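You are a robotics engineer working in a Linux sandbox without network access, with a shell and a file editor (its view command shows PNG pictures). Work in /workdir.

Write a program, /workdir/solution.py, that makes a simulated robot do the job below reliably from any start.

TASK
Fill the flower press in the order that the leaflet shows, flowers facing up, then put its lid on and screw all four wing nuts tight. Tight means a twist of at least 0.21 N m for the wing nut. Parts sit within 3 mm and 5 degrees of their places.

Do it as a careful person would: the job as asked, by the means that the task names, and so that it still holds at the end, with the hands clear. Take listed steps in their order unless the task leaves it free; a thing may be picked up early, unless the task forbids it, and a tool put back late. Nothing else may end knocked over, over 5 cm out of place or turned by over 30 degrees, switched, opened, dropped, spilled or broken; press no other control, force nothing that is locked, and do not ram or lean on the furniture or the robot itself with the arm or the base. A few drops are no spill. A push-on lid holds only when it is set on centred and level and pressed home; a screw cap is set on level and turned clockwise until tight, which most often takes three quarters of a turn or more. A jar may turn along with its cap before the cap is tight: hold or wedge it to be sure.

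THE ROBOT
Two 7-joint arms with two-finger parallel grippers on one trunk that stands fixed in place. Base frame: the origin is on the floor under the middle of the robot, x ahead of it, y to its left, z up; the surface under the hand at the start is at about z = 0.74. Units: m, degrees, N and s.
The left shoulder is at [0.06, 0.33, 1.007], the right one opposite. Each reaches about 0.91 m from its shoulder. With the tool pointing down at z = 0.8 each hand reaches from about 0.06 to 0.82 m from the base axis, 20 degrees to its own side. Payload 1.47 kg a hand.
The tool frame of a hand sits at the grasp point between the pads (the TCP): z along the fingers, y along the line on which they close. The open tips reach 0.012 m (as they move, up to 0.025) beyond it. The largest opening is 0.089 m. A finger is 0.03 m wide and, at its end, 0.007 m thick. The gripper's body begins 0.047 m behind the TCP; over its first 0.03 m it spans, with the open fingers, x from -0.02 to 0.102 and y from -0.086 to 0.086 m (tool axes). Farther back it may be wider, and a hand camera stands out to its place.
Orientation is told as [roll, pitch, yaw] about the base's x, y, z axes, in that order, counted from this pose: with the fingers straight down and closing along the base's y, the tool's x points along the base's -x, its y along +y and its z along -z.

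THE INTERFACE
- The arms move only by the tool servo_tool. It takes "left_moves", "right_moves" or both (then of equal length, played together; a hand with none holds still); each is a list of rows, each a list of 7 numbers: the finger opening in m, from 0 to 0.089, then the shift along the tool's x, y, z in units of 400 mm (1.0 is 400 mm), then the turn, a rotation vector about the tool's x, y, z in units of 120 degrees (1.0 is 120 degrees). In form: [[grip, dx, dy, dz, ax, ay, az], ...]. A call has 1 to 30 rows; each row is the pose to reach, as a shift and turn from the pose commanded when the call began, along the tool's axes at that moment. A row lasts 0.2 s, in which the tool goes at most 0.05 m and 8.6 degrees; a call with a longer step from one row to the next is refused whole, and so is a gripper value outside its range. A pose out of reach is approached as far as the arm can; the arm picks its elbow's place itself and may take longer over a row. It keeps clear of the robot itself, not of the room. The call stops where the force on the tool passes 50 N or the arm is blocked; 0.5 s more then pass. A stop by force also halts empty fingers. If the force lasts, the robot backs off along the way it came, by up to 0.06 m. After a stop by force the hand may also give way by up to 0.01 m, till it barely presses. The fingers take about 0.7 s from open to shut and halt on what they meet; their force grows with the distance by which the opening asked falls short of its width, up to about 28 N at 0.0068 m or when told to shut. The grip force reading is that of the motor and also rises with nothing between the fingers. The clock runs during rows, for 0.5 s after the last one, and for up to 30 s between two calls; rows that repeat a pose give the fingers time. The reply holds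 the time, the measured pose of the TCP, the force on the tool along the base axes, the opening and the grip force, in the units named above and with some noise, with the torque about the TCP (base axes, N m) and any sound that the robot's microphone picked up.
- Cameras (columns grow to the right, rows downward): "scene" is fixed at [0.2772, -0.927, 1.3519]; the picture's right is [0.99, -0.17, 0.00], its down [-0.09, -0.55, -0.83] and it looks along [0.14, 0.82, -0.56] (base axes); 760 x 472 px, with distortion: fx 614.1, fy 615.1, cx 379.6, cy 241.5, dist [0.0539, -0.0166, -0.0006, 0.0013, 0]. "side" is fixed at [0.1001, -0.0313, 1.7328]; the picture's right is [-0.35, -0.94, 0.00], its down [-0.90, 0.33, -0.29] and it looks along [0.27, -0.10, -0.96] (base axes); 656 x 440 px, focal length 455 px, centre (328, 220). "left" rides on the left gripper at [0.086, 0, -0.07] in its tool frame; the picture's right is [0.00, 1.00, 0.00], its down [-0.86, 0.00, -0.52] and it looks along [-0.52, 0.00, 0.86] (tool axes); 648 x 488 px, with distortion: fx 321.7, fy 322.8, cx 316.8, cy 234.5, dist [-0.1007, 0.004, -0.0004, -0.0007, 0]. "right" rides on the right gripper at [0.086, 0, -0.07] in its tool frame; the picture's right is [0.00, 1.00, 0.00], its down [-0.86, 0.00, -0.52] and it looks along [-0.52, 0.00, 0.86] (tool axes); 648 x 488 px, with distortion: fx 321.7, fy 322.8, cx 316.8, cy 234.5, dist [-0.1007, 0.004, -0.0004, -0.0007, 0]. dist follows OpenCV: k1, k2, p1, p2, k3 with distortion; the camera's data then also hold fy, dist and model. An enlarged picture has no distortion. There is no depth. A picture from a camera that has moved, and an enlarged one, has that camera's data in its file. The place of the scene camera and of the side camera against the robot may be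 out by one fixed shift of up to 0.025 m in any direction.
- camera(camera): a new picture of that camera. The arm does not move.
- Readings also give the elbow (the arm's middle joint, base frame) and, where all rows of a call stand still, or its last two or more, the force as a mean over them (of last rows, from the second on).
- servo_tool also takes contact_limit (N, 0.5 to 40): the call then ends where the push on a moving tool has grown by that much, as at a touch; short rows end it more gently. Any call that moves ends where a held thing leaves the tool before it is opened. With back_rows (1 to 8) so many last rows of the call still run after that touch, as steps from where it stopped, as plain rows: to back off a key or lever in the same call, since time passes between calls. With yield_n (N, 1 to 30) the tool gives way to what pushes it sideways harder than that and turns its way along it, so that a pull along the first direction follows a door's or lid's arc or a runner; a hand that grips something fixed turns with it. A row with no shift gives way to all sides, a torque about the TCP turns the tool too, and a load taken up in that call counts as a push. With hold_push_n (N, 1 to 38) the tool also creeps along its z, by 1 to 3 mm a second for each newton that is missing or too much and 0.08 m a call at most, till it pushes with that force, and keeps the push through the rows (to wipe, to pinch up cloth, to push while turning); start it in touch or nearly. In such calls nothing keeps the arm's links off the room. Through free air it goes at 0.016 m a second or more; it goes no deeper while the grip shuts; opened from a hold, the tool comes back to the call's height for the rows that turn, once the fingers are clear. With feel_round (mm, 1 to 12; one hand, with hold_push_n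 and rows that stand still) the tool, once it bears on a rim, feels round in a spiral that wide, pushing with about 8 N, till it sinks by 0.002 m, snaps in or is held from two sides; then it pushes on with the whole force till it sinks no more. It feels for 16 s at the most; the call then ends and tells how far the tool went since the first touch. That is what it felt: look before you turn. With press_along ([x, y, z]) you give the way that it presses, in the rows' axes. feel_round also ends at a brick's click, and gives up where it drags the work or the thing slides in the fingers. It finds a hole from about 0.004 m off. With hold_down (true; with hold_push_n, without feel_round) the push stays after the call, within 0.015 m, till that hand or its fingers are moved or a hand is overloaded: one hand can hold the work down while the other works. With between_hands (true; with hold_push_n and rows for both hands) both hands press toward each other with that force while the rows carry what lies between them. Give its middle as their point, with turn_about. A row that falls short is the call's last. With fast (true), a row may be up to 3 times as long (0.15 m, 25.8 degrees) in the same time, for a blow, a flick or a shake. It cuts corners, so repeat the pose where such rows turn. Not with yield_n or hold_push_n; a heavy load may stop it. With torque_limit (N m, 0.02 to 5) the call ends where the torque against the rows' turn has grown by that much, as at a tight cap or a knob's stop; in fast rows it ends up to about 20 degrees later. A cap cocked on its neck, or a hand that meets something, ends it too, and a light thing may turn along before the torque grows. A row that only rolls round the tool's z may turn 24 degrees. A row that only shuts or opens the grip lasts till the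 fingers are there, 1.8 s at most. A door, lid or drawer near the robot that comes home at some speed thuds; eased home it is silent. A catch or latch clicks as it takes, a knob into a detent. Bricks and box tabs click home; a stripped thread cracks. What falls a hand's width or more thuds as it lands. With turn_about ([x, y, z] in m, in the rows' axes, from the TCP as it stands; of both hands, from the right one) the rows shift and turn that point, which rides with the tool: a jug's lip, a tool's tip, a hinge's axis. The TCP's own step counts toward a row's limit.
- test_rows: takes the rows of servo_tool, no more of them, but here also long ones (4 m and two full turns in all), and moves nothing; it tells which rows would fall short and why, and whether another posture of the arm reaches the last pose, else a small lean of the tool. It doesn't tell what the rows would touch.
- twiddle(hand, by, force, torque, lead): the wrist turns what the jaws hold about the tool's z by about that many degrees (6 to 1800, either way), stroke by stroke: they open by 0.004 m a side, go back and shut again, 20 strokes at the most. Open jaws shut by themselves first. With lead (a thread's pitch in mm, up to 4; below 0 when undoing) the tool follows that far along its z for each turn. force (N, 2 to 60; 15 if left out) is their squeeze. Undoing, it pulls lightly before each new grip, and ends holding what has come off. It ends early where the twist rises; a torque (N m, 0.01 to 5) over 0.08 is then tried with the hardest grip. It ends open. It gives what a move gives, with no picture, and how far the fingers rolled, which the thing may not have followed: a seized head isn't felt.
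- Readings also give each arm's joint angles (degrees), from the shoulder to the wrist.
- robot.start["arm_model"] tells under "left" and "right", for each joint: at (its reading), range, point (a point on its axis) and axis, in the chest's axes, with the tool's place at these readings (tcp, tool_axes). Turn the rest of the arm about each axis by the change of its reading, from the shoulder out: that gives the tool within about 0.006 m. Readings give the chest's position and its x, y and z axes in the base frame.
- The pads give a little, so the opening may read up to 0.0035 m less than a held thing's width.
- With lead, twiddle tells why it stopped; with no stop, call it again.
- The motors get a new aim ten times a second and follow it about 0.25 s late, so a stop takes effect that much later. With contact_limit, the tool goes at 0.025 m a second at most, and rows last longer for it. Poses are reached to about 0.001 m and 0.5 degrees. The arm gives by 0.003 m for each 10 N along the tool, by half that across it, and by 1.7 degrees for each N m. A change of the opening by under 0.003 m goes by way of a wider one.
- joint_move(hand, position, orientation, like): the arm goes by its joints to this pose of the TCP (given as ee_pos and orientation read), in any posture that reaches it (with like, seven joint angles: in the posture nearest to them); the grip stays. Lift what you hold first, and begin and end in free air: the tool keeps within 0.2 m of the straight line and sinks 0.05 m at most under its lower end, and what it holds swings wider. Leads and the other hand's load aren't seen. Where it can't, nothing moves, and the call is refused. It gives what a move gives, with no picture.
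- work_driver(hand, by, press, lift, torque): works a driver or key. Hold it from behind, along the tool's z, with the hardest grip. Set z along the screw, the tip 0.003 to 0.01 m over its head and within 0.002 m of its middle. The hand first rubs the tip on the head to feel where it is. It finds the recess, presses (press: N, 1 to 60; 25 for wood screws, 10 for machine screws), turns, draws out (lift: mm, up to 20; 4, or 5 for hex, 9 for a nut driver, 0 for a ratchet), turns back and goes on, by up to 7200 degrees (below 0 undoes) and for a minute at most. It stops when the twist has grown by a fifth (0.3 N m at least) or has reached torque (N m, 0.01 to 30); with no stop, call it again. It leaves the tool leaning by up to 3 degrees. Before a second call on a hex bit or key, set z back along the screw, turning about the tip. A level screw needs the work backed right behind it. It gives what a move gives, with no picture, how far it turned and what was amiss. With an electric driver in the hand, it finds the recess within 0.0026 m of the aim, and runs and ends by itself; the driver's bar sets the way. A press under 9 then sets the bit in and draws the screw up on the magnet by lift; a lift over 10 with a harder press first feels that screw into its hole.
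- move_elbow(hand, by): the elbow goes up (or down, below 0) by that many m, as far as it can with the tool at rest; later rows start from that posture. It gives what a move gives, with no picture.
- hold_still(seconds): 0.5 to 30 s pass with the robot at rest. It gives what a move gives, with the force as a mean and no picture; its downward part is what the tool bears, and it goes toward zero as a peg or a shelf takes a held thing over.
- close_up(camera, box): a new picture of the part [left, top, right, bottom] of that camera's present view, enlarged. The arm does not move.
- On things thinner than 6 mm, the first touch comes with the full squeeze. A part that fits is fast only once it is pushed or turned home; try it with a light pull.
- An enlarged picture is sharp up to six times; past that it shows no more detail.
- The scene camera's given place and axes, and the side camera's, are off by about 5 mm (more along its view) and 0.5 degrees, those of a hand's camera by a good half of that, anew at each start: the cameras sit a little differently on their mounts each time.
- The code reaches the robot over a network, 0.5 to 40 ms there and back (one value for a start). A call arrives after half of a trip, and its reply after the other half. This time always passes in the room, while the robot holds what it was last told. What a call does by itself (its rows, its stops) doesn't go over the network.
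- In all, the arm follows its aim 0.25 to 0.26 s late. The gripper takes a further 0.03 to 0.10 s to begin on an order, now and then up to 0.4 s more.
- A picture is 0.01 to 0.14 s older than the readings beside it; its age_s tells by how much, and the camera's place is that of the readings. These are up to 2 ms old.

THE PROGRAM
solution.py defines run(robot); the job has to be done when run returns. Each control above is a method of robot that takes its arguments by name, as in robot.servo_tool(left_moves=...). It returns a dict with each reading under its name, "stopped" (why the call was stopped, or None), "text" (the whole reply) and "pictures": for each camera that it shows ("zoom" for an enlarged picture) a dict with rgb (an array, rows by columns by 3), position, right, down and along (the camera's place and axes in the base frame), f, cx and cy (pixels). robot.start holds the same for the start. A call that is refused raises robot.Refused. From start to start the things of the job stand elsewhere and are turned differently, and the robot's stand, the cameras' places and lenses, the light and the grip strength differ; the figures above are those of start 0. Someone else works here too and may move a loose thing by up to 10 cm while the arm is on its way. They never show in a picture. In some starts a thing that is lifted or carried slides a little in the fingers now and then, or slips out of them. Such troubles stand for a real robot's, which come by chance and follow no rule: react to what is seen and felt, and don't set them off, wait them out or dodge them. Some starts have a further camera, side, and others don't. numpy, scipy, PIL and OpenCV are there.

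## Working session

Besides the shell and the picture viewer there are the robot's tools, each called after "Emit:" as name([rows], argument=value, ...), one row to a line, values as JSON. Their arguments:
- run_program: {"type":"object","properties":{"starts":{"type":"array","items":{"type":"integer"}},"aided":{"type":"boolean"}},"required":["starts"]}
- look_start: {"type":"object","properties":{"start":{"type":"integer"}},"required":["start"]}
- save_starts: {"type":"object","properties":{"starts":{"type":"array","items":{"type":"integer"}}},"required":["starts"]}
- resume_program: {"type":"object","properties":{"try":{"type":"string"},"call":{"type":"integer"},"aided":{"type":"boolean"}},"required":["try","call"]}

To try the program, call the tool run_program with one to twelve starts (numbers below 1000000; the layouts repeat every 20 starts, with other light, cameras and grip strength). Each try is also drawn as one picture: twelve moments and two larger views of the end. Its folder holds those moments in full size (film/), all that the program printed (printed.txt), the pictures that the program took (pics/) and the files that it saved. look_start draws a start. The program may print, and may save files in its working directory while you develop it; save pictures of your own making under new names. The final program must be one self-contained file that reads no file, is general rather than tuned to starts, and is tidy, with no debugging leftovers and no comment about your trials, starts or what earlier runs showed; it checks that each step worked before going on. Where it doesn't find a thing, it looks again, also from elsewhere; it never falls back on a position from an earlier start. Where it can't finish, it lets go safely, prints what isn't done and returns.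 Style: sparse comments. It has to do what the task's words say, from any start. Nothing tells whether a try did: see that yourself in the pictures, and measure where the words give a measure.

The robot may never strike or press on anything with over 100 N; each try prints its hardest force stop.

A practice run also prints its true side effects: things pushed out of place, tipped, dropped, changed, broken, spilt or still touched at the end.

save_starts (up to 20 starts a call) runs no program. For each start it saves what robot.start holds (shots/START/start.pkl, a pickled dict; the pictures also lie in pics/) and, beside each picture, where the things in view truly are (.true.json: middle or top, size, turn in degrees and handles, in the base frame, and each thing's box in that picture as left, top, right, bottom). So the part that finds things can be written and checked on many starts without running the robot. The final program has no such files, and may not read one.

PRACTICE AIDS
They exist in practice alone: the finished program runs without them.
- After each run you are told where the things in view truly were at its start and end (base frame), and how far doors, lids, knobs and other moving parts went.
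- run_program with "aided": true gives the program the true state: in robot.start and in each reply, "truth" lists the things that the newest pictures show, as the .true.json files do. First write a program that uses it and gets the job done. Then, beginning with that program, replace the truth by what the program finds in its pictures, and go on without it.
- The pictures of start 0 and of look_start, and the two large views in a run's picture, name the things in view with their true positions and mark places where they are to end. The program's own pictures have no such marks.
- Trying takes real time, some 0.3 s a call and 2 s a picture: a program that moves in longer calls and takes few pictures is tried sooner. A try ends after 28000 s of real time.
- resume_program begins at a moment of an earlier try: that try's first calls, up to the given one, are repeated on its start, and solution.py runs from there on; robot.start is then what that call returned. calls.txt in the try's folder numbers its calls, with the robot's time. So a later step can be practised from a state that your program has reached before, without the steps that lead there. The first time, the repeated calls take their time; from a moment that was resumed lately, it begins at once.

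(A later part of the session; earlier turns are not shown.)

View /workdir/v/r0.png

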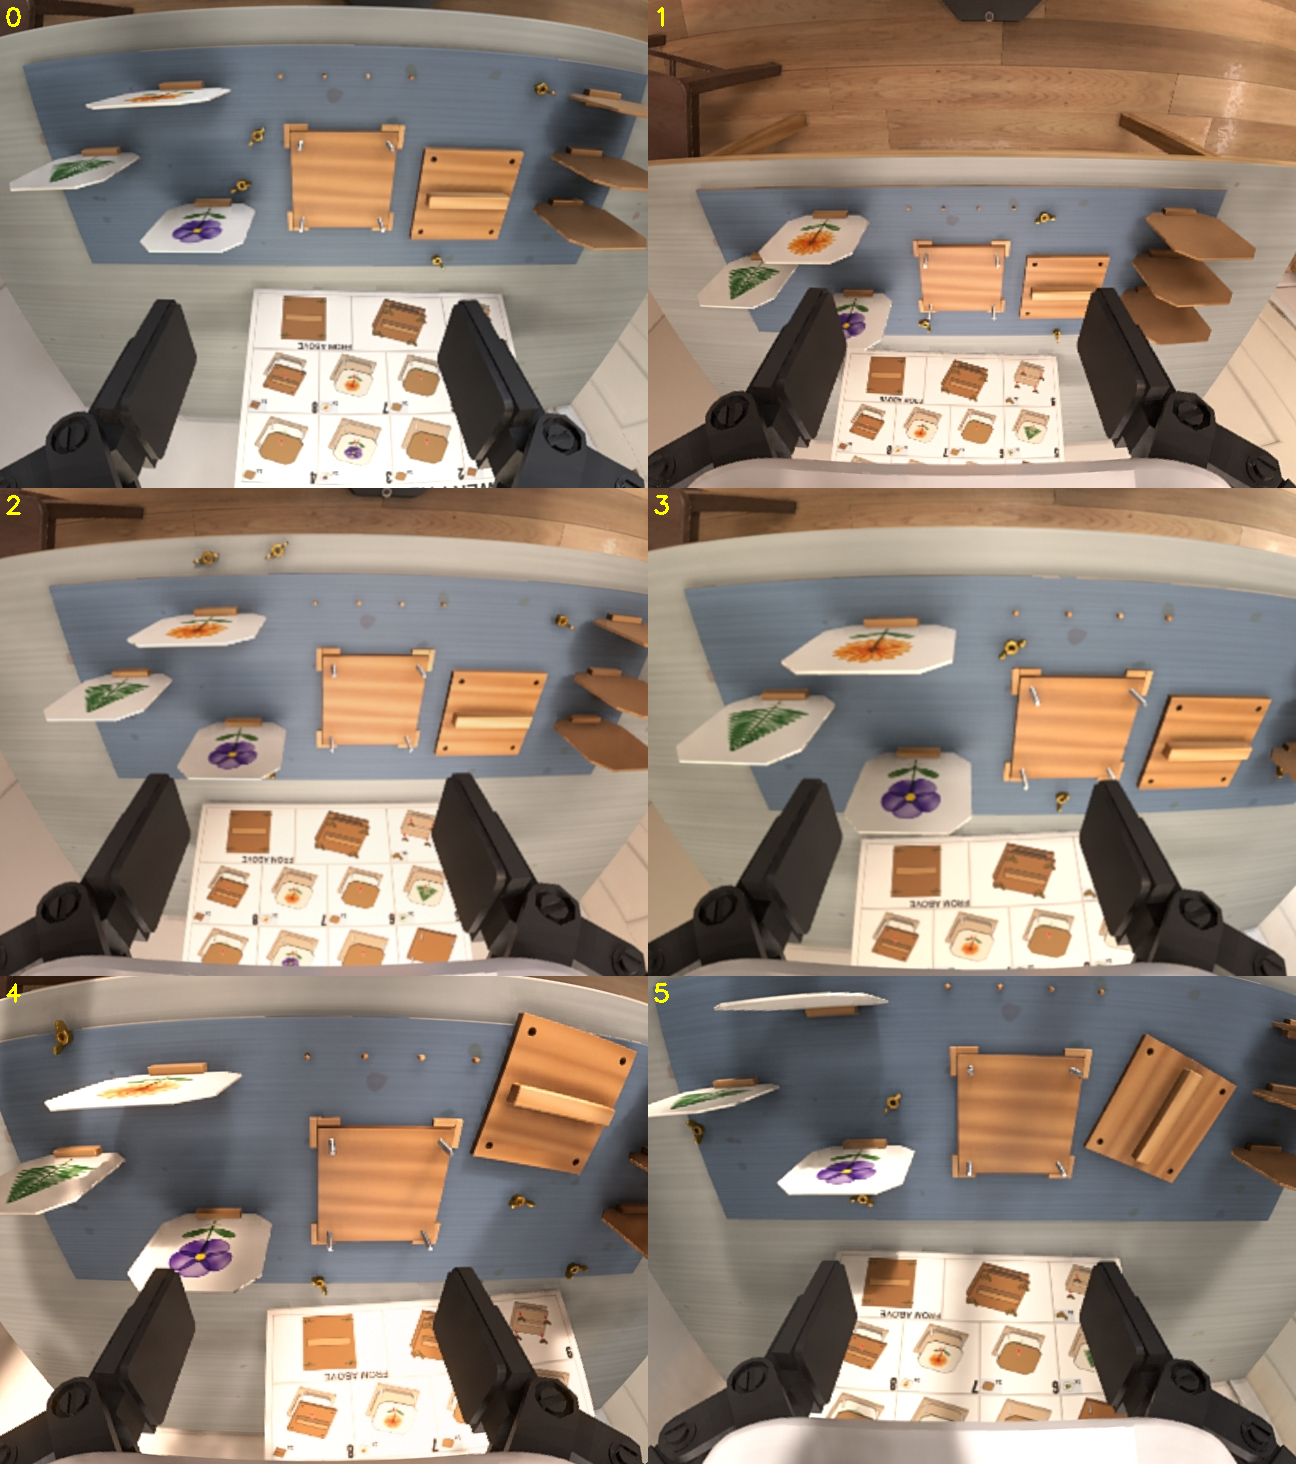

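View /workdir/v/s0.png

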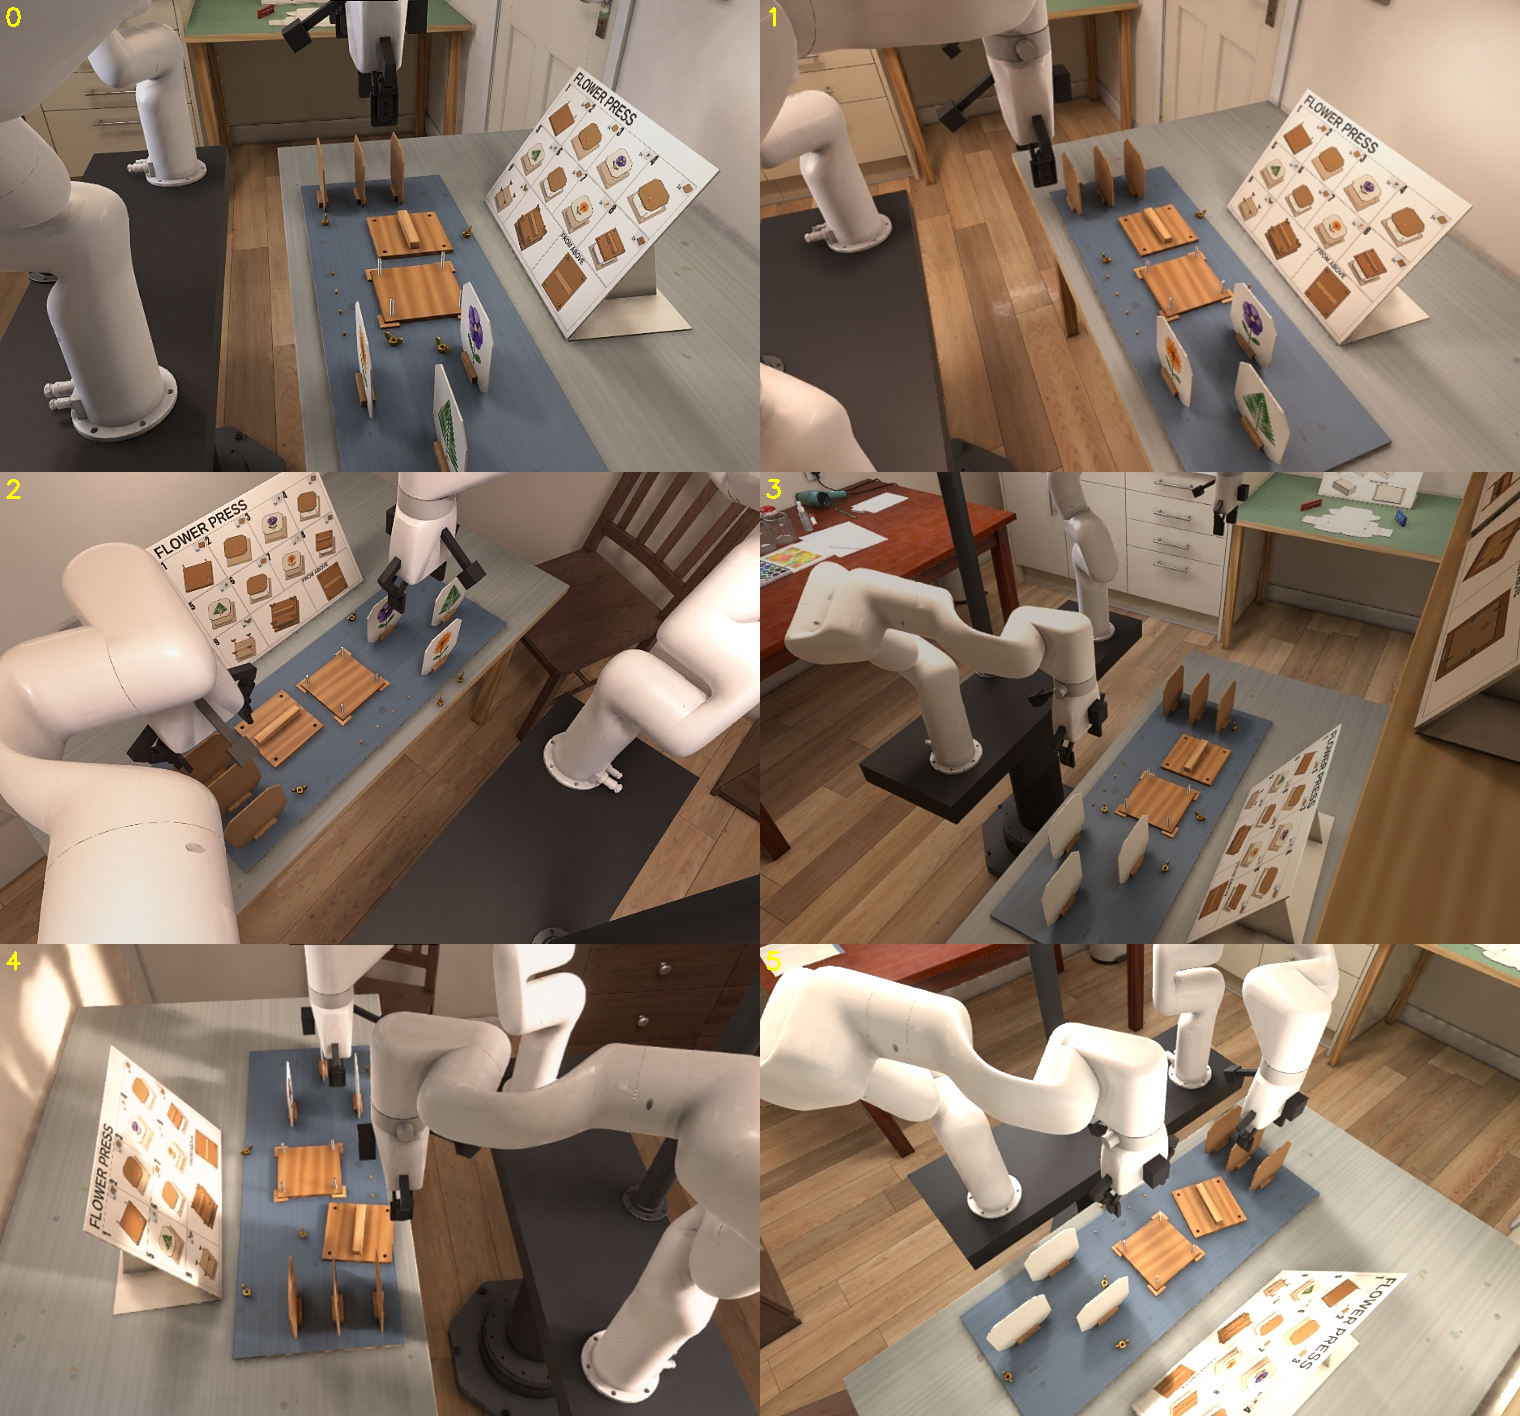

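```bash
cd /workdir; mkdir -p dev; cat > dev/lib0.py <<'E'
import numpy as np, cv2, pickle
from scipy.spatial.transform import Rotation as Rot
R0 = np.diag([-1., 1., -1.])
def rot(axis, deg):
    v = {'x':[1,0,0],'y':[0,1,0],'z':[0,0,1]}[axis] if isinstance(axis,str) else np.asarray(axis)/np.linalg.norm(axis)
    return Rot.from_rotvec(np.radians(deg)*np.asarray(v,float)).as_matrix()
def down(yaw=0): return rot('z',yaw)@R0
class Arm:
    def __init__(s, robot, name):
        s.robot=robot; s.n=name; s.read(robot.start); s.sync(); s.g=min(0.089,s.w)
    def read(s,r):
        n=s.n; s.r=r
        s.mp=np.array(r[n+'_ee_pos']); s.mR=Rot.from_euler('xyz',r[n+'_orientation'],degrees=True).as_matrix()@R0
        s.w=r[n+'_width']; s.f=np.array(r[n+'_ft_force']); s.q=np.array(r[n+'_joint angles']); s.m=np.array(r[n+'_moment'])
    def sync(s): s.p=s.mp.copy(); s.R=s.mR.copy()
    def rows(s,poses,g):
        out=[]
        for p,R in poses:
            out.append([float(g)]+list(s.R.T@(p-s.p)/0.4)+list(np.degrees(Rot.from_matrix(s.R.T@R).as_rotvec())/120))
        return [[float(x) for x in r] for r in out]
    def play(s,poses,g=None,**kw):
        if g is not None: s.g=g
        while poses:
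            k=len(poses[:30])
            while np.degrees(Rot.from_matrix(s.R.T@poses[k-1][1]).magnitude())>170 or any(np.degrees(Rot.from_matrix(s.R.T@q[1]).magnitude())>170 for q in poses[:k]): k-=1
            part,poses=poses[:k],poses[k:]
            r=s.robot.servo_tool(**{s.n+'_moves':s.rows(part,s.g)},**kw)
            s.read(r)
            if r['stopped']:
                print('STOP',r['stopped']); s.sync(); return r
            s.p,s.R=np.array(part[-1][0]),part[-1][1]
        return r
    def go(s,p=None,R=None,g=None,step=0.045,turn=8.0,hold=0,**kw):
        p=s.p if p is None else np.asarray(p,float); R=s.R if R is None else R
        rv=Rot.from_matrix(s.R.T@R).as_rotvec()
        n=max(1,int(np.ceil(max(np.linalg.norm(p-s.p)/step,np.degrees(np.linalg.norm(rv))/turn))))
        poses=[(s.p+(p-s.p)*i/n, s.R@Rot.from_rotvec(rv*i/n).as_matrix()) for i in range(1,n+1)]
        r=s.play(poses+[poses[-1]]*hold,g,**kw)
        return r
    def st(s,tag=''):
        print(tag,s.n,'t',s.r['time'],'p',s.mp,'err',np.round((s.mp-s.p)*1000,1),'rerr',np.round(np.degrees(Rot.from_matrix(s.mR@s.R.T).as_rotvec()),1),'w',s.w,'f',s.f,'m',s.m,'q',s.q)
def save(name,pic):
    cv2.imwrite(name+'.png',cv2.cvtColor(pic['rgb'],cv2.COLOR_RGB2BGR))
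    pickle.dump(pic,open(name+'.pkl','wb'))
def project(pic,P):
    d=np.atleast_2d(P)-pic['position']
    z=d@pic['along']; x=d@pic['right']/z; y=d@pic['down']/z
    if 'dist' in pic and pic['dist'] is not None:
        k1,k2,p1,p2,k3=pic['dist']; r2=x*x+y*y; k=1+k1*r2+k2*r2*r2+k3*r2**3
        x,y=x*k+2*p1*x*y+p2*(r2+2*x*x),y*k+p1*(r2+2*y*y)+2*p2*x*y
    return np.stack([pic['f']*x+pic['cx'],pic.get('fy',pic['f'])*y+pic['cy']],-1)
E
cat > dev/e1.py <<'E'
def run(robot):
    L,R=Arm(robot,'left'),Arm(robot,'right')
    print(robot.start.keys()); print(robot.start.get('truth'))
    def shot(n,cam='right'):
        r=robot.camera(camera=cam); save(n,r['pictures'][cam]); return r['pictures'][cam]
    def zoom(n,pic,P,half,cam='right'):
        u,v=project(pic,np.array(P))[0]
        r=robot.close_up(camera=cam,box=[int(u-half),int(v-half*0.75),int(u+half),int(v+half*0.75)])
        z=r['pictures']['zoom']; print(n,{k:(v if k!='rgb' else v.shape) for k,v in z.items()}); save(n,z)
    # leaflet
    R.go([0.50,-0.17,1.06],rot('y',-25)@R0); R.st('leaf')
    p=shot('x_leaf'); 
    zoom('x_leafz',p,[0.77,-0.17,0.87],200)
    R.go([0.47,-0.185,0.87],rot('y',0)@R0); R.st('base')
    p=shot('x_base')
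    zoom('x_basez',p,[0.48,-0.185,0.76],160)
    zoom('x_bolt',p,[0.533,-0.132,0.77],50)
    zoom('x_nut',p,[0.419,-0.291,0.756],50)
    zoom('x_holder',p,[0.514,-0.36,0.756],60)
    zoom('x_lid',p,[0.5,-0.017,0.76],110)
    L.go([0.33,0.14,0.95],R0); L.st()
    p=shot('x_card','left')
    zoom('x_cardz',p,[0.36,0.14,0.80],130,'left')
    # view the left gripper with the right camera
    L.go([0.55,0.0,1.05],R0,g=0.0,hold=4); L.st()
    R.go([0.35,-0.2,1.05],R0); 
    R.go([0.35,-0.12,1.05],rot('z',30)@rot('y',-60)@R0); R.st()
    p=shot('x_grip')
    r=robot.camera(camera='left'); print(r['text']); save('x_closed',r['pictures']['left'])
E
cat dev/lib0.py dev/e1.py > solution.py
```

```text
(no output)
```

Emit:
run_program(starts=[0], aided=true)

```text
start 0: the program crashed; ended at 3 s after 10 calls; force stops 0; side effects: none; picture: runs/002_start0/film.png
truly, at the start (base frame, m): corrugated card middle [0.36, 0.14, 0.808], turned -90.0 degrees; pansy blotter middle [0.514, -0.36, 0.808], turned -90.0 degrees; corrugated card middle [0.435, 0.14, 0.808], turned -90.0 degrees; fern blotter middle [0.439, -0.5, 0.808], turned -90.0 degrees; corrugated card middle [0.51, 0.14, 0.808], turned -90.0 degrees; marigold blotter middle [0.364, -0.375, 0.808], turned -90.0 degrees; flower press lid middle [0.5, -0.017, 0.76], turned -90.0 degrees; wing nut middle [0.484, -0.317, 0.756], turned 111.0 degrees; wing nut middle [0.605, -0.035, 0.756], turned -135.0 degrees; wing nut middle [0.356, 0.052, 0.756], turned -106.0 degrees; wing nut middle [0.419, -0.291, 0.756], turned 136.0 degrees; flower press base middle [0.48, -0.185, 0.768], turned -90.0 degrees; flower press drawing board middle [0.47, -0.185, 0.75], turned -90.0 degrees
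truly, at the end (base frame, m): corrugated card middle [0.36, 0.14, 0.808], turned -90.0 degrees; pansy blotter middle [0.514, -0.36, 0.808], turned -90.0 degrees; corrugated card middle [0.435, 0.14, 0.808], turned -90.0 degrees; fern blotter middle [0.439, -0.5, 0.808], turned -90.0 degrees; corrugated card middle [0.51, 0.14, 0.808], turned -90.0 degrees; marigold blotter middle [0.364, -0.375, 0.808], turned -90.0 degrees; flower press lid middle [0.5, -0.017, 0.76], turned -90.0 degrees; wing nut middle [0.484, -0.317, 0.756], turned 111.0 degrees; wing nut middle [0.605, -0.035, 0.756], turned -135.0 degrees; wing nut middle [0.356, 0.052, 0.756], turned -106.0 degrees; wing nut middle [0.419, -0.291, 0.756], turned 136.0 degrees; flower press base middle [0.48, -0.185, 0.768], turned -90.0 degrees; flower press drawing board middle [0.47, -0.185, 0.75], turned -90.0 degrees; flower press leaflet middle [0.771, -0.114, 0.873], turned -92.0 degrees
ght t 1.4 p [ 0.4985 -0.1692  1.0601] err [-1.5  0.8  0.1] rerr [-0.2  0.2 -0.2] w 0.0886 f [-0.4  0.1  0.3] m [ 0.01 -0.01  0.02] q [  76.1  -27.6  -43.5  127.   -38.8   57.1 -130.5]
x_leafz {'position': array([ 0.3906, -0.1684,  1.0878]), 'right': array([ 9.0e-04,  1.0e+00, -3.2e-03]), 'down': array([0.56  , 0.0021, 0.8285]), 'along': array([ 0.8285, -0.0025, -0.56  ]), 'f': 480.5, 'cx': 324.5, 'cy': 203.6, 'age_s': 0.026, 'rgb': (488, 648, 3)}
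base right t 3.2 p [ 0.4706 -0.1862  0.8717] err [ 0.6 -1.2  1.7] rerr [ 0.  -0.1  0. ] w 0.0886 f [1.  1.3 0.4] m [-0.05 -0.03 -0.03] q [  98.6    5.9  -79.9  132.6    8.    46.6 -166.7]
x_basez {'position': array([ 0.3837, -0.1852,  0.9419]), 'right': array([-1.4e-03,  1.0e+00,  9.0e-04]), 'down': array([8.551e-01, 7.000e-04, 5.185e-01]), 'along': array([ 0.5185,  0.0015, -0.8551]), 'f': 620.9, 'cx': 322.9, 'cy': 284.0, 'age_s': 0.021, 'rgb': (488, 648, 3)}
x_bolt {'position': array([ 0.3837, -0.1852,  0.9417]), 'right': array([-1.1e-03,  1.0e+00,  7.0e-04]), 'down': array([8.551e-01, 6.000e-04, 5.185e-01]), 'along': array([ 0.5185,  0.0012, -0.8551]), 'f': 2016.7, 'cx': -157.8, 'cy': -101.2, 'age_s': 0.028, 'rgb': (488, 648, 3)}
x_nut {'position': array([ 0.3838, -0.1854,  0.9417]), 'right': array([-6.e-04,  1.e+00,  6.e-04]), 'down': array([8.550e-01, 1.000e-04, 5.187e-01]), 'along': array([ 0.5187,  0.0009, -0.855 ]), 'f': 1755.2, 'cx': 1394.9, 'cy': 918.3, 'age_s': 0.025, 'rgb': (488, 648, 3)}
x_holder {'position': array([ 0.3838, -0.1857,  0.9417]), 'right': array([-1.e-04,  1.e+00,  5.e-04]), 'down': array([ 8.549e-01, -2.000e-04,  5.189e-01]), 'along': array([ 5.189e-01,  5.000e-04, -8.549e-01]), 'f': 1403.4, 'cx': 1434.7, 'cy': 148.1, 'age_s': 0.021, 'rgb': (488, 648, 3)}
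Traceback (most recent call last):
  File "solution.py", line 71, in run
    zoom('x_lid',p,[0.5,-0.017,0.76],110)
    ~~~~^^^^^^^^^^^^^^^^^^^^^^^^^^^^^^^^^
  File "solution.py", line 59, in zoom
    r=robot.close_up(camera=cam,box=[int(u-half),int(v-half*0.75),int(u+half),int(v+half*0.75)])
Refused: 661 is not a number from 0 to 648
```

```bash
cd /workdir; ls runs/002_start0 runs/002_start0/*/; head -c 1500 runs/002_start0/printed.txt; cat runs/002_start0/calls.txt | cut -c1-200; cat > m.py <<'E'
import sys,cv2,numpy as np
# usage: m.py out cols scale files...
out=sys.argv[1]; cols=int(sys.argv[2]); sc=float(sys.argv[3])
ims=[]
for f in sys.argv[4:]:
    im=cv2.imread(f); im=cv2.resize(im,None,fx=sc,fy=sc,interpolation=cv2.INTER_AREA if sc<1 else cv2.INTER_CUBIC)
    cv2.putText(im,'/'.join(f.split('/')[-3:]).replace('pics/','').replace('runs/','')[-34:],(3,14),0,0.45,(0,255,255),1); ims.append(im)
H=max(i.shape[0] for i in ims); W=max(i.shape[1] for i in ims)
ims=[cv2.copyMakeBorder(i,0,H-i.shape[0],0,W-i.shape[1],0) for i in ims]
while len(ims)%cols: ims.append(np.zeros_like(ims[0]))
cv2.imwrite(out,np.vstack([np.hstack(ims[i:i+cols]) for i in range(0,len(ims),cols)]))
E
cd runs/002_start0; python3 ../../m.py ../../v/a.png 2 1 $(find . -name 'x_leafz.png') $(find . -name 'x_basez.png') $(find . -name 'x_bolt.png') $(find . -name 'x_nut.png')  $(find . -name 'x_holder.png') $(find . -name 'x_base.png')
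```

```text
runs/002_start0:
calls.txt
film
film.png
pics
printed.txt
solution.py
x_base.pkl
x_base.png
x_basez.pkl
x_basez.png
x_bolt.pkl
x_bolt.png
x_holder.pkl
x_holder.png
x_leaf.pkl
x_leaf.png
x_leafz.pkl
x_leafz.png
x_nut.pkl
x_nut.png

runs/002_start0/film/:
00_0s.png
01_0s.png
02_0s.png
03_0s.png
04_0s.png
05_0s.png
06_3s.png
07_3s.png
08_3s.png
09_3s.png
10_3s.png
11_3s.png

runs/002_start0/pics/:
000_left.json
000_left.png
000_right.json
000_right.png
000_scene.json
000_scene.png
000_side.json
000_side.png
002_right.json
002_right.png
003_zoom.json
003_zoom.png
005_right.json
005_right.png
006_zoom.json
006_zoom.png
007_zoom.json
007_zoom.png
008_zoom.json
008_zoom.png
009_zoom.json
009_zoom.png
dict_keys(['stopped', 'text', 'time', 'left_ee_pos', 'left_orientation', 'left_ft_force', 'left_moment', 'left_width', 'left_gripper_force', 'left_joint angles', 'left_elbow', 'right_ee_pos', 'right_orientation', 'right_ft_force', 'right_moment', 'right_width', 'right_gripper_force', 'right_joint angles', 'right_elbow', 'chest position', 'chest axes', 'truth', 'pictures', 'arm_model'])
[{'name': 'corrugated card', 'centre': [0.36, 0.14, 0.808], 'size': [0.12, 0.12, 0.003], 'yaw': -90.0, 'tilt': 90, 'foot_top_z': [0.748, 0.868]}, {'name': 'pansy blotter', 'centre': [0.514, -0.36, 0.808], 'size': [0.12, 0.12, 0.002], 'yaw': -90.0, 'tilt': 91, 'foot_top_z': [0.748, 0.868]}, {'name': 'corrugated card', 'centre': [0.435, 0.14, 0.808], 'size': [0.12, 0.12, 0.003], 'yaw': -90.0, 'tilt': 90, 'foot_top_z': [0.748, 0.868]}, {'name': 'fern blotter', 'centre': [0.439, -0.5, 0.808], 'size': [0.12, 0.12, 0.002], 'yaw': -90.0, 'tilt': 91, 'foot_top_z': [0.748, 0.868]}, {'name': 'corrugated card', 'centre': [0.51, 0.14, 0.808], 'size': [0.12, 0.12, 0.003], 'yaw': -90.0, 'tilt': 90, 'foot_top_z':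 [0.748, 0.868]}, {'name': 'marigold blotter', 'centre': [0.364, -0.375, 0.808], 'size': [0.12, 0.12, 0.002], 'yaw': -90.0, 'tilt': 91, 'foot_top_z': [0.748, 0.868]}, {'name': 'flower press lid', 'centre': [0.5, -0.017, 0.76], 'size': [0.132, 0.132, 0.025], 'yaw': -90.0, 'tilt': 0, 'foot_top_z': [0.748, 0.773]}, {'name': 'wing nut', 'centre': [0.484, -0.317, 0.756], 'size': [0.03, 0.013, 0.017], 'yaw'1 1.4 s servo_tool
2 1.4 s camera
3 1.4 s close_up
4 3.2 s servo_tool
5 3.2 s camera
6 3.2 s close_up
7 3.3 s close_up
8 3.3 s close_up
9 3.3 s close_up
```

View /workdir/v/a.png

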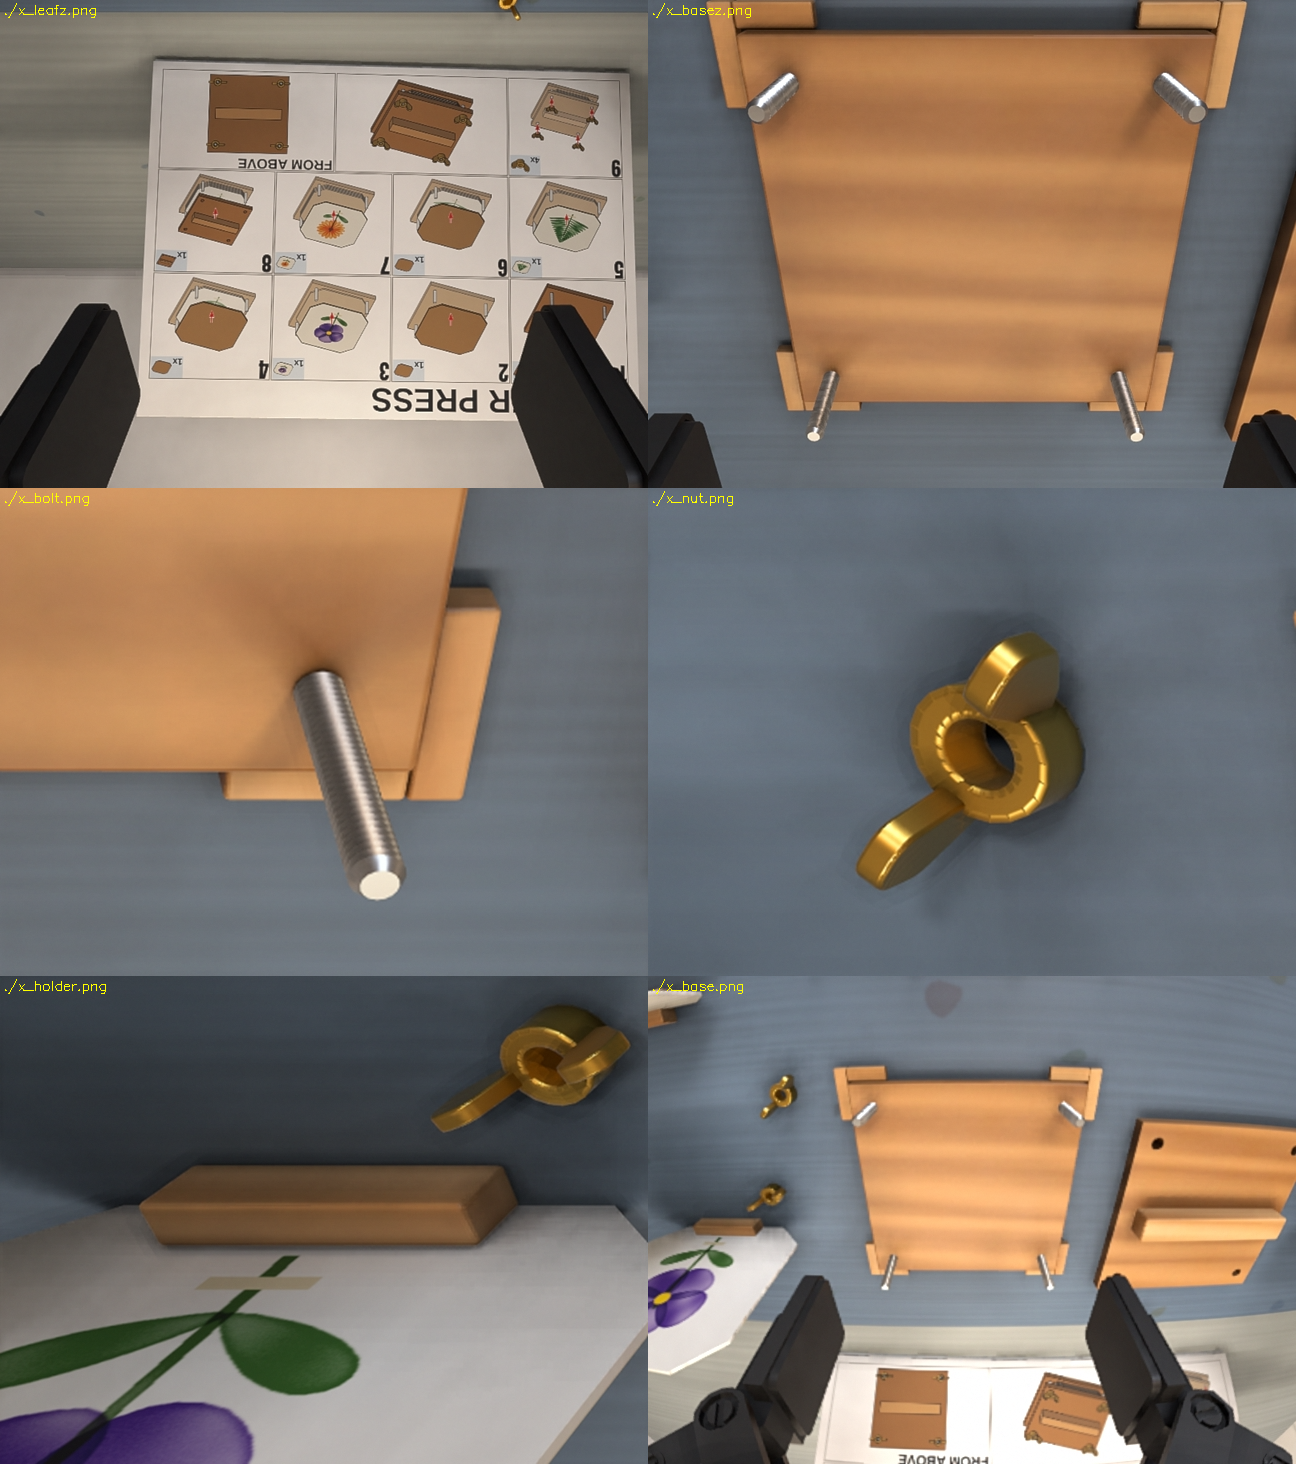

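```bash
cd /workdir; cat > dev/e1.py <<'E'
def run(robot):
    L,R=Arm(robot,'left'),Arm(robot,'right')
    def shot(n,cam='right'):
        r=robot.camera(camera=cam); save(n,r['pictures'][cam]); return r['pictures'][cam]
    def zoom(n,pic,P,half,cam='right'):
        u,v=project(pic,np.array(P))[0]
        u=np.clip(u,half,648-half); v=np.clip(v,half*.75,488-half*.75)
        r=robot.close_up(camera=cam,box=[int(u-half),int(v-half*0.75),int(u+half),int(v+half*0.75)])
        z=r['pictures']['zoom']; save(n,z)
    L.go([0.5,0.1,1.0],R0); L.go([0.50,0.0,0.89],R0,hold=3); L.st()
    p=shot('x_lid0','left')
    zoom('x_lid',p,[0.5,-0.017,0.76],150,'left')
    L.go([0.4,0.14,1.0],R0)
    L.go([0.27,0.14,0.90],rot('y',-20)@R0,hold=3); L.st()
    p=shot('x_card','left')
    zoom('x_cardz',p,[0.36,0.14,0.80],150,'left')
    L.go([0.3,0.14,1.05],R0)
    R.go([0.27,-0.375,1.0],R0)
    R.go([0.27,-0.375,0.90],rot('y',-20)@R0,hold=3); R.st()
    p=shot('x_mar')
    zoom('x_marz',p,[0.364,-0.375,0.80],150)
    R.go([0.3,-0.3,1.05],R0)
    # view the left gripper with the right camera
    L.go([0.62,0.0,1.05],R0,g=0.002,hold=4); L.st()
    R.go([0.36,-0.12,1.09],rot('z',25)@rot('y',-55)@R0,hold=2); R.st()
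    L.go([0.62,0.0,1.05],rot('z',25)@R0,hold=2); L.st()
    p=shot('x_grip'); zoom('x_gripz',p,[0.62,0,1.12],130)
    L.go(g=0.02,hold=4); zoom('x_gripz20',p,[0.62,0,1.12],130)
    L.go(R=rot('z',-65)@R0,g=0.002,hold=2); L.st()
    zoom('x_gripside',p,[0.62,0,1.12],130)
    r=robot.camera(camera='left'); print(r['text']); save('x_closed',r['pictures']['left'])
E
cat dev/lib0.py dev/e1.py > solution.py
```

```text
(no output)
```

Emit:
run_program(starts=[0], aided=true)

```text
start 0: the program ran to its end; ended at 27 s after 24 calls; force stops 0; side effects: none; picture: runs/003_start0/film.png
truly, at the start (base frame, m): corrugated card middle [0.36, 0.14, 0.808], turned -90.0 degrees; pansy blotter middle [0.514, -0.36, 0.808], turned -90.0 degrees; corrugated card middle [0.435, 0.14, 0.808], turned -90.0 degrees; fern blotter middle [0.439, -0.5, 0.808], turned -90.0 degrees; corrugated card middle [0.51, 0.14, 0.808], turned -90.0 degrees; marigold blotter middle [0.364, -0.375, 0.808], turned -90.0 degrees; flower press lid middle [0.5, -0.017, 0.76], turned -90.0 degrees; wing nut middle [0.484, -0.317, 0.756], turned 111.0 degrees; wing nut middle [0.605, -0.035, 0.756], turned -135.0 degrees; wing nut middle [0.356, 0.052, 0.756], turned -106.0 degrees; wing nut middle [0.419, -0.291, 0.756], turned 136.0 degrees; flower press base middle [0.48, -0.185, 0.768], turned -90.0 degrees; flower press drawing board middle [0.47, -0.185, 0.75], turned -90.0 degrees
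truly, at the end (base frame, m): corrugated card middle [0.36, 0.14, 0.808], turned -90.0 degrees; pansy blotter middle [0.514, -0.36, 0.808], turned -90.0 degrees; corrugated card middle [0.435, 0.14, 0.808], turned -90.0 degrees; fern blotter middle [0.439, -0.5, 0.808], turned -90.0 degrees; corrugated card middle [0.51, 0.14, 0.808], turned -90.0 degrees; marigold blotter middle [0.364, -0.375, 0.808], turned -90.0 degrees; flower press lid middle [0.5, -0.017, 0.76], turned -90.0 degrees; wing nut middle [0.484, -0.317, 0.756], turned 111.0 degrees; wing nut middle [0.605, -0.035, 0.756], turned -135.0 degrees; wing nut middle [0.356, 0.052, 0.756], turned -106.0 degrees; wing nut middle [0.419, -0.291, 0.756], turned 136.0 degrees; flower press leaflet middle [0.771, -0.114, 0.873], turned -92.0 degrees; flower press base middle [0.48, -0.185, 0.768], turned -90.0 degrees; flower press drawing board middle [0.47, -0.185, 0.75], turned -90.0 degrees
 left t 3.3 p [ 5.003e-01 -1.000e-04  8.898e-01] err [ 0.3 -0.1 -0.2] rerr [0. 0. 0.] w 0.0889 f [ 0.2  1.2 -0.1] m [-0.01 -0.01  0.  ] q [  43.7   19.7   -7.7  104.7    3.1   55.8 -145.2]
 left t 8.3 p [0.2706 0.1387 0.8981] err [ 0.6 -1.3 -1.9] rerr [ 0.  -0.1  0.1] w 0.0889 f [0.1 1.1 0.1] m [ 0.01 -0.01 -0.02] q [  44.6  -45.4    7.8  170.2  -14.6   43.  -119.6]
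 right t 13.2 p [ 0.2704 -0.3761  0.9003] err [ 0.4 -1.1  0.3] rerr [ 0.1 -0.   0. ] w 0.0886 f [ 0.  -0.5  0.3] m [-0.01  0.03 -0.01] q [  28.5 -108.8  -47.7  179.1  -57.    91.5 -153.9]
 left t 17.6 p [6.2150e-01 2.0000e-04 1.0494e+00] err [ 1.5  0.2 -0.6] rerr [-0.1  0.1  0.2] w 0.0018 f [ 1.2 -0.9 -0.6] m [ 0.01 -0.03  0.  ] q [  34.7   45.8  -11.6   37.     8.5   97.7 -152.1]
 right t 20.1 p [ 0.3594 -0.1196  1.0895] err [-0.6  0.4 -0.5] rerr [ 0.1 -0.  -0. ] w 0.0886 f [ 0.  -0.7  0.1] m [-0.03 -0.04  0.04] q [  65.8  -64.   -22.2  161.7  -65.    40.4 -121.7]
 left t 21.8 p [6.203e-01 7.000e-04 1.050e+00] err [0.3 0.7 0. ] rerr [-0.1  0.   0.2] w 0.0018 f [-0.3 -0.5 -1.2] m [ 0.02 -0.02  0.  ] q [  35.9   45.   -14.3   38.6   10.3   97.2 -127.8]
 left t 26.6 p [6.1940e-01 2.0000e-04 1.0502e+00] err [-0.6  0.2  0.2] rerr [ 0.   0.1 21.7] w 0.0017 f [-0.5 -0.1  0. ] m [-0.03  0.03 -0.02] q [  10.9   64.9   99.4   33.1  -83.   115.9 -175.6]
taken
```

```bash
cd /workdir/runs/003_start0; python3 ../../m.py ../../v/a.png 2 0.9 x_lid.png x_cardz.png x_marz.png x_gripz.png x_gripside.png x_closed.png
```

```text
(no output)
```

View /workdir/v/a.png

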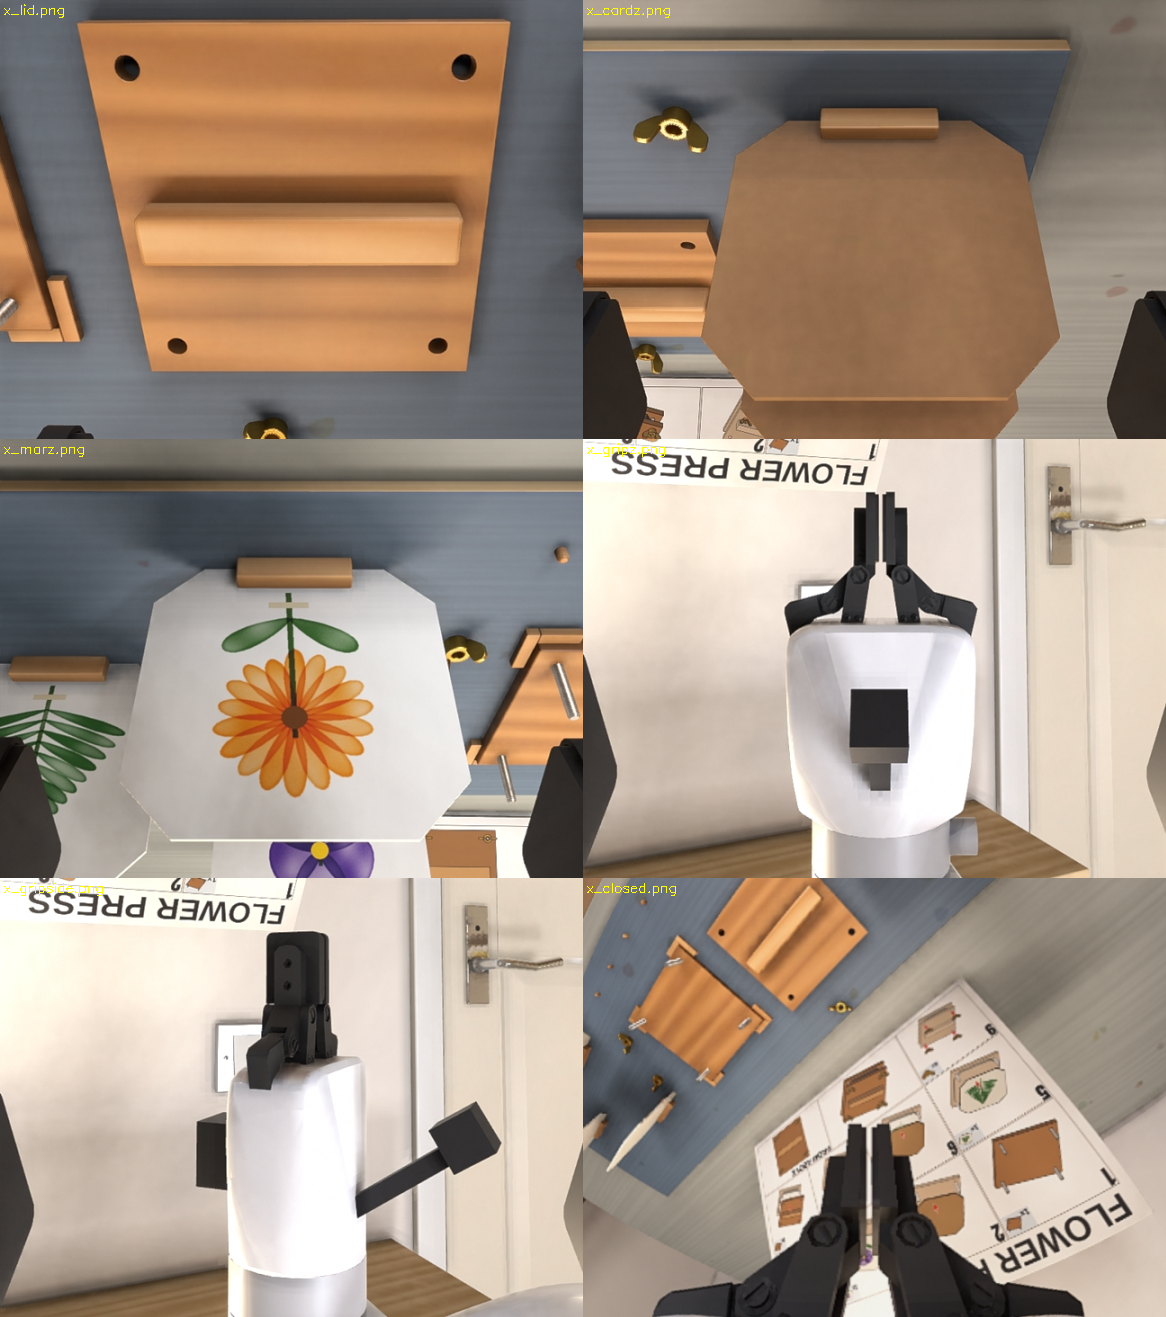

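```bash
cd /workdir; cat > meas.py <<'E'
import pickle,numpy as np,sys
sys.path.insert(0,'dev')
from lib0 import *
np.set_printoptions(precision=4,suppress=True)
def ray(p,u,v):
    return p['along']+p['right']*(u-p['cx'])/p['f']+p['down']*(v-p['cy'])/p['f']
def hit(p,u,v,n,P0):
    d=ray(p,u,v); n=np.array(n,float); return p['position']+d*((np.array(P0)-p['position'])@n)/(d@n)
def ld(f): return pickle.load(open(f+'.pkl','rb'))
if __name__=='__main__':
    p=ld('runs/003_start0/x_cardz'); o=np.array([583,0])
    print('card')
    for uv in [(790,121),(971,121),(1023,155),(1060,336),(1008,400),(754,400),(701,336),(737,155),(821,108),(938,108),(821,127),(938,127),(822,139),(938,139)]:
        u,v=(np.array(uv)-o)/0.9; print(uv,hit(p,u,v,[1,0,0],[0.3585,0,0])-[0.36,0.14,0.808], hit(p,u,v,[0,0,1],[0,0,0.748])-[0.36,0.14,0.748])
    p=ld('runs/003_start0/x_lid'); print('lid')
    for z in (0.755,0.757,0.759):
      print(z,[hit(p,*(np.array(uv)/0.9),[0,0,1],[0,0,z])[:2]-[0.5,-0.017] for uv in [(78,22),(510,22),(466,371),(152,371),(127,68),(464,67),(177,346),(438,346),(114,68),(140,68)]])
    print([hit(p,*(np.array(uv)/0.9),[0,0,1],[0,0,0.773])[:2]-[0.5,-0.017] for uv in [(136,217),(462,217),(459,265),(141,265)]])
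    p=ld('runs/002_start0/x_basez'); o=np.array([648,0]); print('base')
    for z in (0.755,0.757,0.759):
      print(z,[hit(p,*(np.array(uv)-o),[0,0,1],[0,0,z])[:2]-[0.48,-0.185] for uv in [(739,36),(1215,37),(1153,401),(803,401),(789,82),(1164,83),(829,376),(1120,377)]])
    print([hit(p,*(np.array(uv)-o),[0,0,1],[0,0,0.788])[:2]-[0.48,-0.185] for uv in [(756,115),(1197,115),(814,436),(1136,436)]])
    p=ld('runs/003_start0/x_gripz'); o=np.array([583,439]); print('grip')
    R=rot('z',25)@R0; T=np.array([0.6203,0.0007,1.05])
    for xx,uv in [(0.015,(866,492)),(0.015,(878,492)),(0.015,(883,492)),(0.015,(895,492)),(0.008,(854,508)),(0.008,(907,508)),(0.015,(878,562)),(0.015,(912,568)),(0.015,(920,588)),(0.005,(975,603)),(0.005,(785,603)),(0.005,(972,630)),(0.02,(976,650)),(0.02,(786,650)),(0.02,(972,790)),(0,(948,830)),(0,(812,830)),(0,(977,820)),(0,(977,855))]:
        u,v=(np.array(uv)-o)/0.9; print(uv,R.T@(hit(p,u,v,R[:,0],T+R[:,0]*xx)-T))
    p=ld('runs/003_start0/x_gripside'); o=np.array([0,878]); print('side')
    R=rot('z',-43.3)@R0; T=np.array([0.6194,0.0002,1.05])
    for yy,uv in [(0,(266,932)),(0,(328,932)),(0,(228,1100)),(0,(366,1100)),(0,(196,1120)),(0,(196,1185)),(0,(500,1142)),(0,(476,1102)),(0,(455,1177))]:
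        u,v=(np.array(uv)-o)/0.9; print(uv,R.T@(hit(p,u,v,R[:,1],T+R[:,1]*yy)-T))
E
python3 meas.py
```

```text
card
(790, 121) [-0.0015 -0.0374 -0.0583] [ 0.0002 -0.0377  0.    ]
(971, 121) [-0.0015  0.043  -0.0585] [0.0001 0.0433 0.    ]
(1023, 155) [-0.0015  0.0629 -0.0387] [0.0234 0.0712 0.    ]
(1060, 336) [-0.0015  0.0628  0.042 ] [0.232  0.1401 0.    ]
(1008, 400) [-0.0015  0.0422  0.0634] [0.3768 0.1269 0.    ]
(754, 400) [-0.0015 -0.0382  0.0634] [ 0.3771 -0.1115  0.    ]
(701, 336) [-0.0015 -0.0587  0.0421] [ 0.2324 -0.129   0.    ]
(737, 155) [-0.0015 -0.058  -0.0385] [ 0.0237 -0.0655  0.    ]
(821, 108) [-0.0015 -0.0241 -0.0665] [-0.008  -0.0233  0.    ]
(938, 108) [-0.0015  0.0288 -0.0666] [-0.0081  0.0278  0.    ]
(821, 127) [-0.0015 -0.0234 -0.0547] [ 0.0041 -0.0241  0.    ]
(938, 127) [-0.0015  0.028  -0.0548] [0.004  0.0289 0.    ]
(822, 139) [-0.0015 -0.0226 -0.0476] [ 0.0122 -0.0242  0.    ]
(938, 139) [-0.0015  0.0276 -0.0477] [0.0121 0.0296 0.    ]
lid
0.755 [array([-0.0665, -0.0662]), array([-0.0668,  0.0685]), array([0.069 , 0.0693]), array([ 0.0693, -0.0658]), array([-0.0531, -0.0535]), array([-0.0536,  0.0555]), array([ 0.0562, -0.0531]), array([0.0559, 0.0562]), array([-0.0531, -0.0577]), array([-0.0531, -0.0493])]
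0.757 [array([-0.0667, -0.0654]), array([-0.067,  0.068]), array([0.0675, 0.0688]), array([ 0.0677, -0.065 ]), array([-0.0534, -0.0528]), array([-0.054 ,  0.0551]), array([ 0.0548, -0.0524]), array([0.0545, 0.0558]), array([-0.0534, -0.0569]), array([-0.0534, -0.0486])]
0.759 [array([-0.0669, -0.0646]), array([-0.0672,  0.0675]), array([0.0659, 0.0683]), array([ 0.0662, -0.0642]), array([-0.0537, -0.0521]), array([-0.0543,  0.0548]), array([ 0.0534, -0.0518]), array([0.0532, 0.0554]), array([-0.0537, -0.0562]), array([-0.0537, -0.048 ])]
[array([-0.009 , -0.0531]), array([-0.0092,  0.0565]), array([0.0088, 0.0573]), array([ 0.0091, -0.0546])]
base
0.755 [array([-0.0651, -0.0657]), array([-0.065 ,  0.0693]), array([0.0714, 0.0726]), array([ 0.0714, -0.0665]), array([-0.0524, -0.0534]), array([-0.0522,  0.0569]), array([ 0.0587, -0.0547]), array([0.0591, 0.0579])]
0.757 [array([-0.0654, -0.065 ]), array([-0.0653,  0.0685]), array([0.0696, 0.0718]), array([ 0.0697, -0.0658]), array([-0.0528, -0.0529]), array([-0.0527,  0.0563]), array([ 0.057 , -0.0541]), array([0.0574, 0.0573])]
0.759 [array([-0.0657, -0.0643]), array([-0.0657,  0.0678]), array([0.0678, 0.071 ]), array([ 0.0679, -0.0651]), array([-0.0533, -0.0523]), array([-0.0532,  0.0556]), array([ 0.0554, -0.0535]), array([0.0558, 0.0567])]
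[array([-0.0521, -0.0534]), array([-0.0522,  0.0563]), array([ 0.0576, -0.0532]), array([0.0575, 0.0564])]
grip
(866, 492) [ 0.015  -0.0058  0.0198]
(878, 492) [0.015  0.0009 0.0198]
(883, 492) [0.015  0.0036 0.0198]
(895, 492) [0.015  0.0103 0.0198]
(854, 508) [ 0.008  -0.0127  0.0114]
(907, 508) [0.008  0.0172 0.0113]
(878, 562) [ 0.015   0.0008 -0.0188]
(912, 568) [ 0.015   0.0195 -0.0221]
(920, 588) [ 0.015   0.0238 -0.033 ]
(975, 603) [ 0.005   0.0552 -0.0421]
(785, 603) [ 0.005  -0.0515 -0.0419]
(972, 630) [ 0.005   0.0534 -0.0571]
(976, 650) [ 0.02    0.0535 -0.0659]
(786, 650) [ 0.02   -0.0488 -0.0657]
(972, 790) [ 0.02    0.0505 -0.1394]
(948, 830) [-0.      0.0395 -0.1681]
(812, 830) [-0.     -0.0363 -0.1679]
(977, 820) [-0.      0.0557 -0.1627]
(977, 855) [-0.      0.0555 -0.1816]
side
(266, 932) [-0.0174 -0.      0.0209]
(328, 932) [0.0208 0.     0.0197]
(228, 1100) [-0.0418  0.     -0.0773]
(366, 1100) [ 0.0421  0.     -0.0723]
(196, 1120) [-0.0631  0.     -0.0903]
(196, 1185) [-0.0628 -0.     -0.1283]
(500, 1142) [ 0.1118  0.     -0.089 ]
(476, 1102) [ 0.1004  0.     -0.0698]
(455, 1177) [ 0.0892  0.     -0.1085]
```

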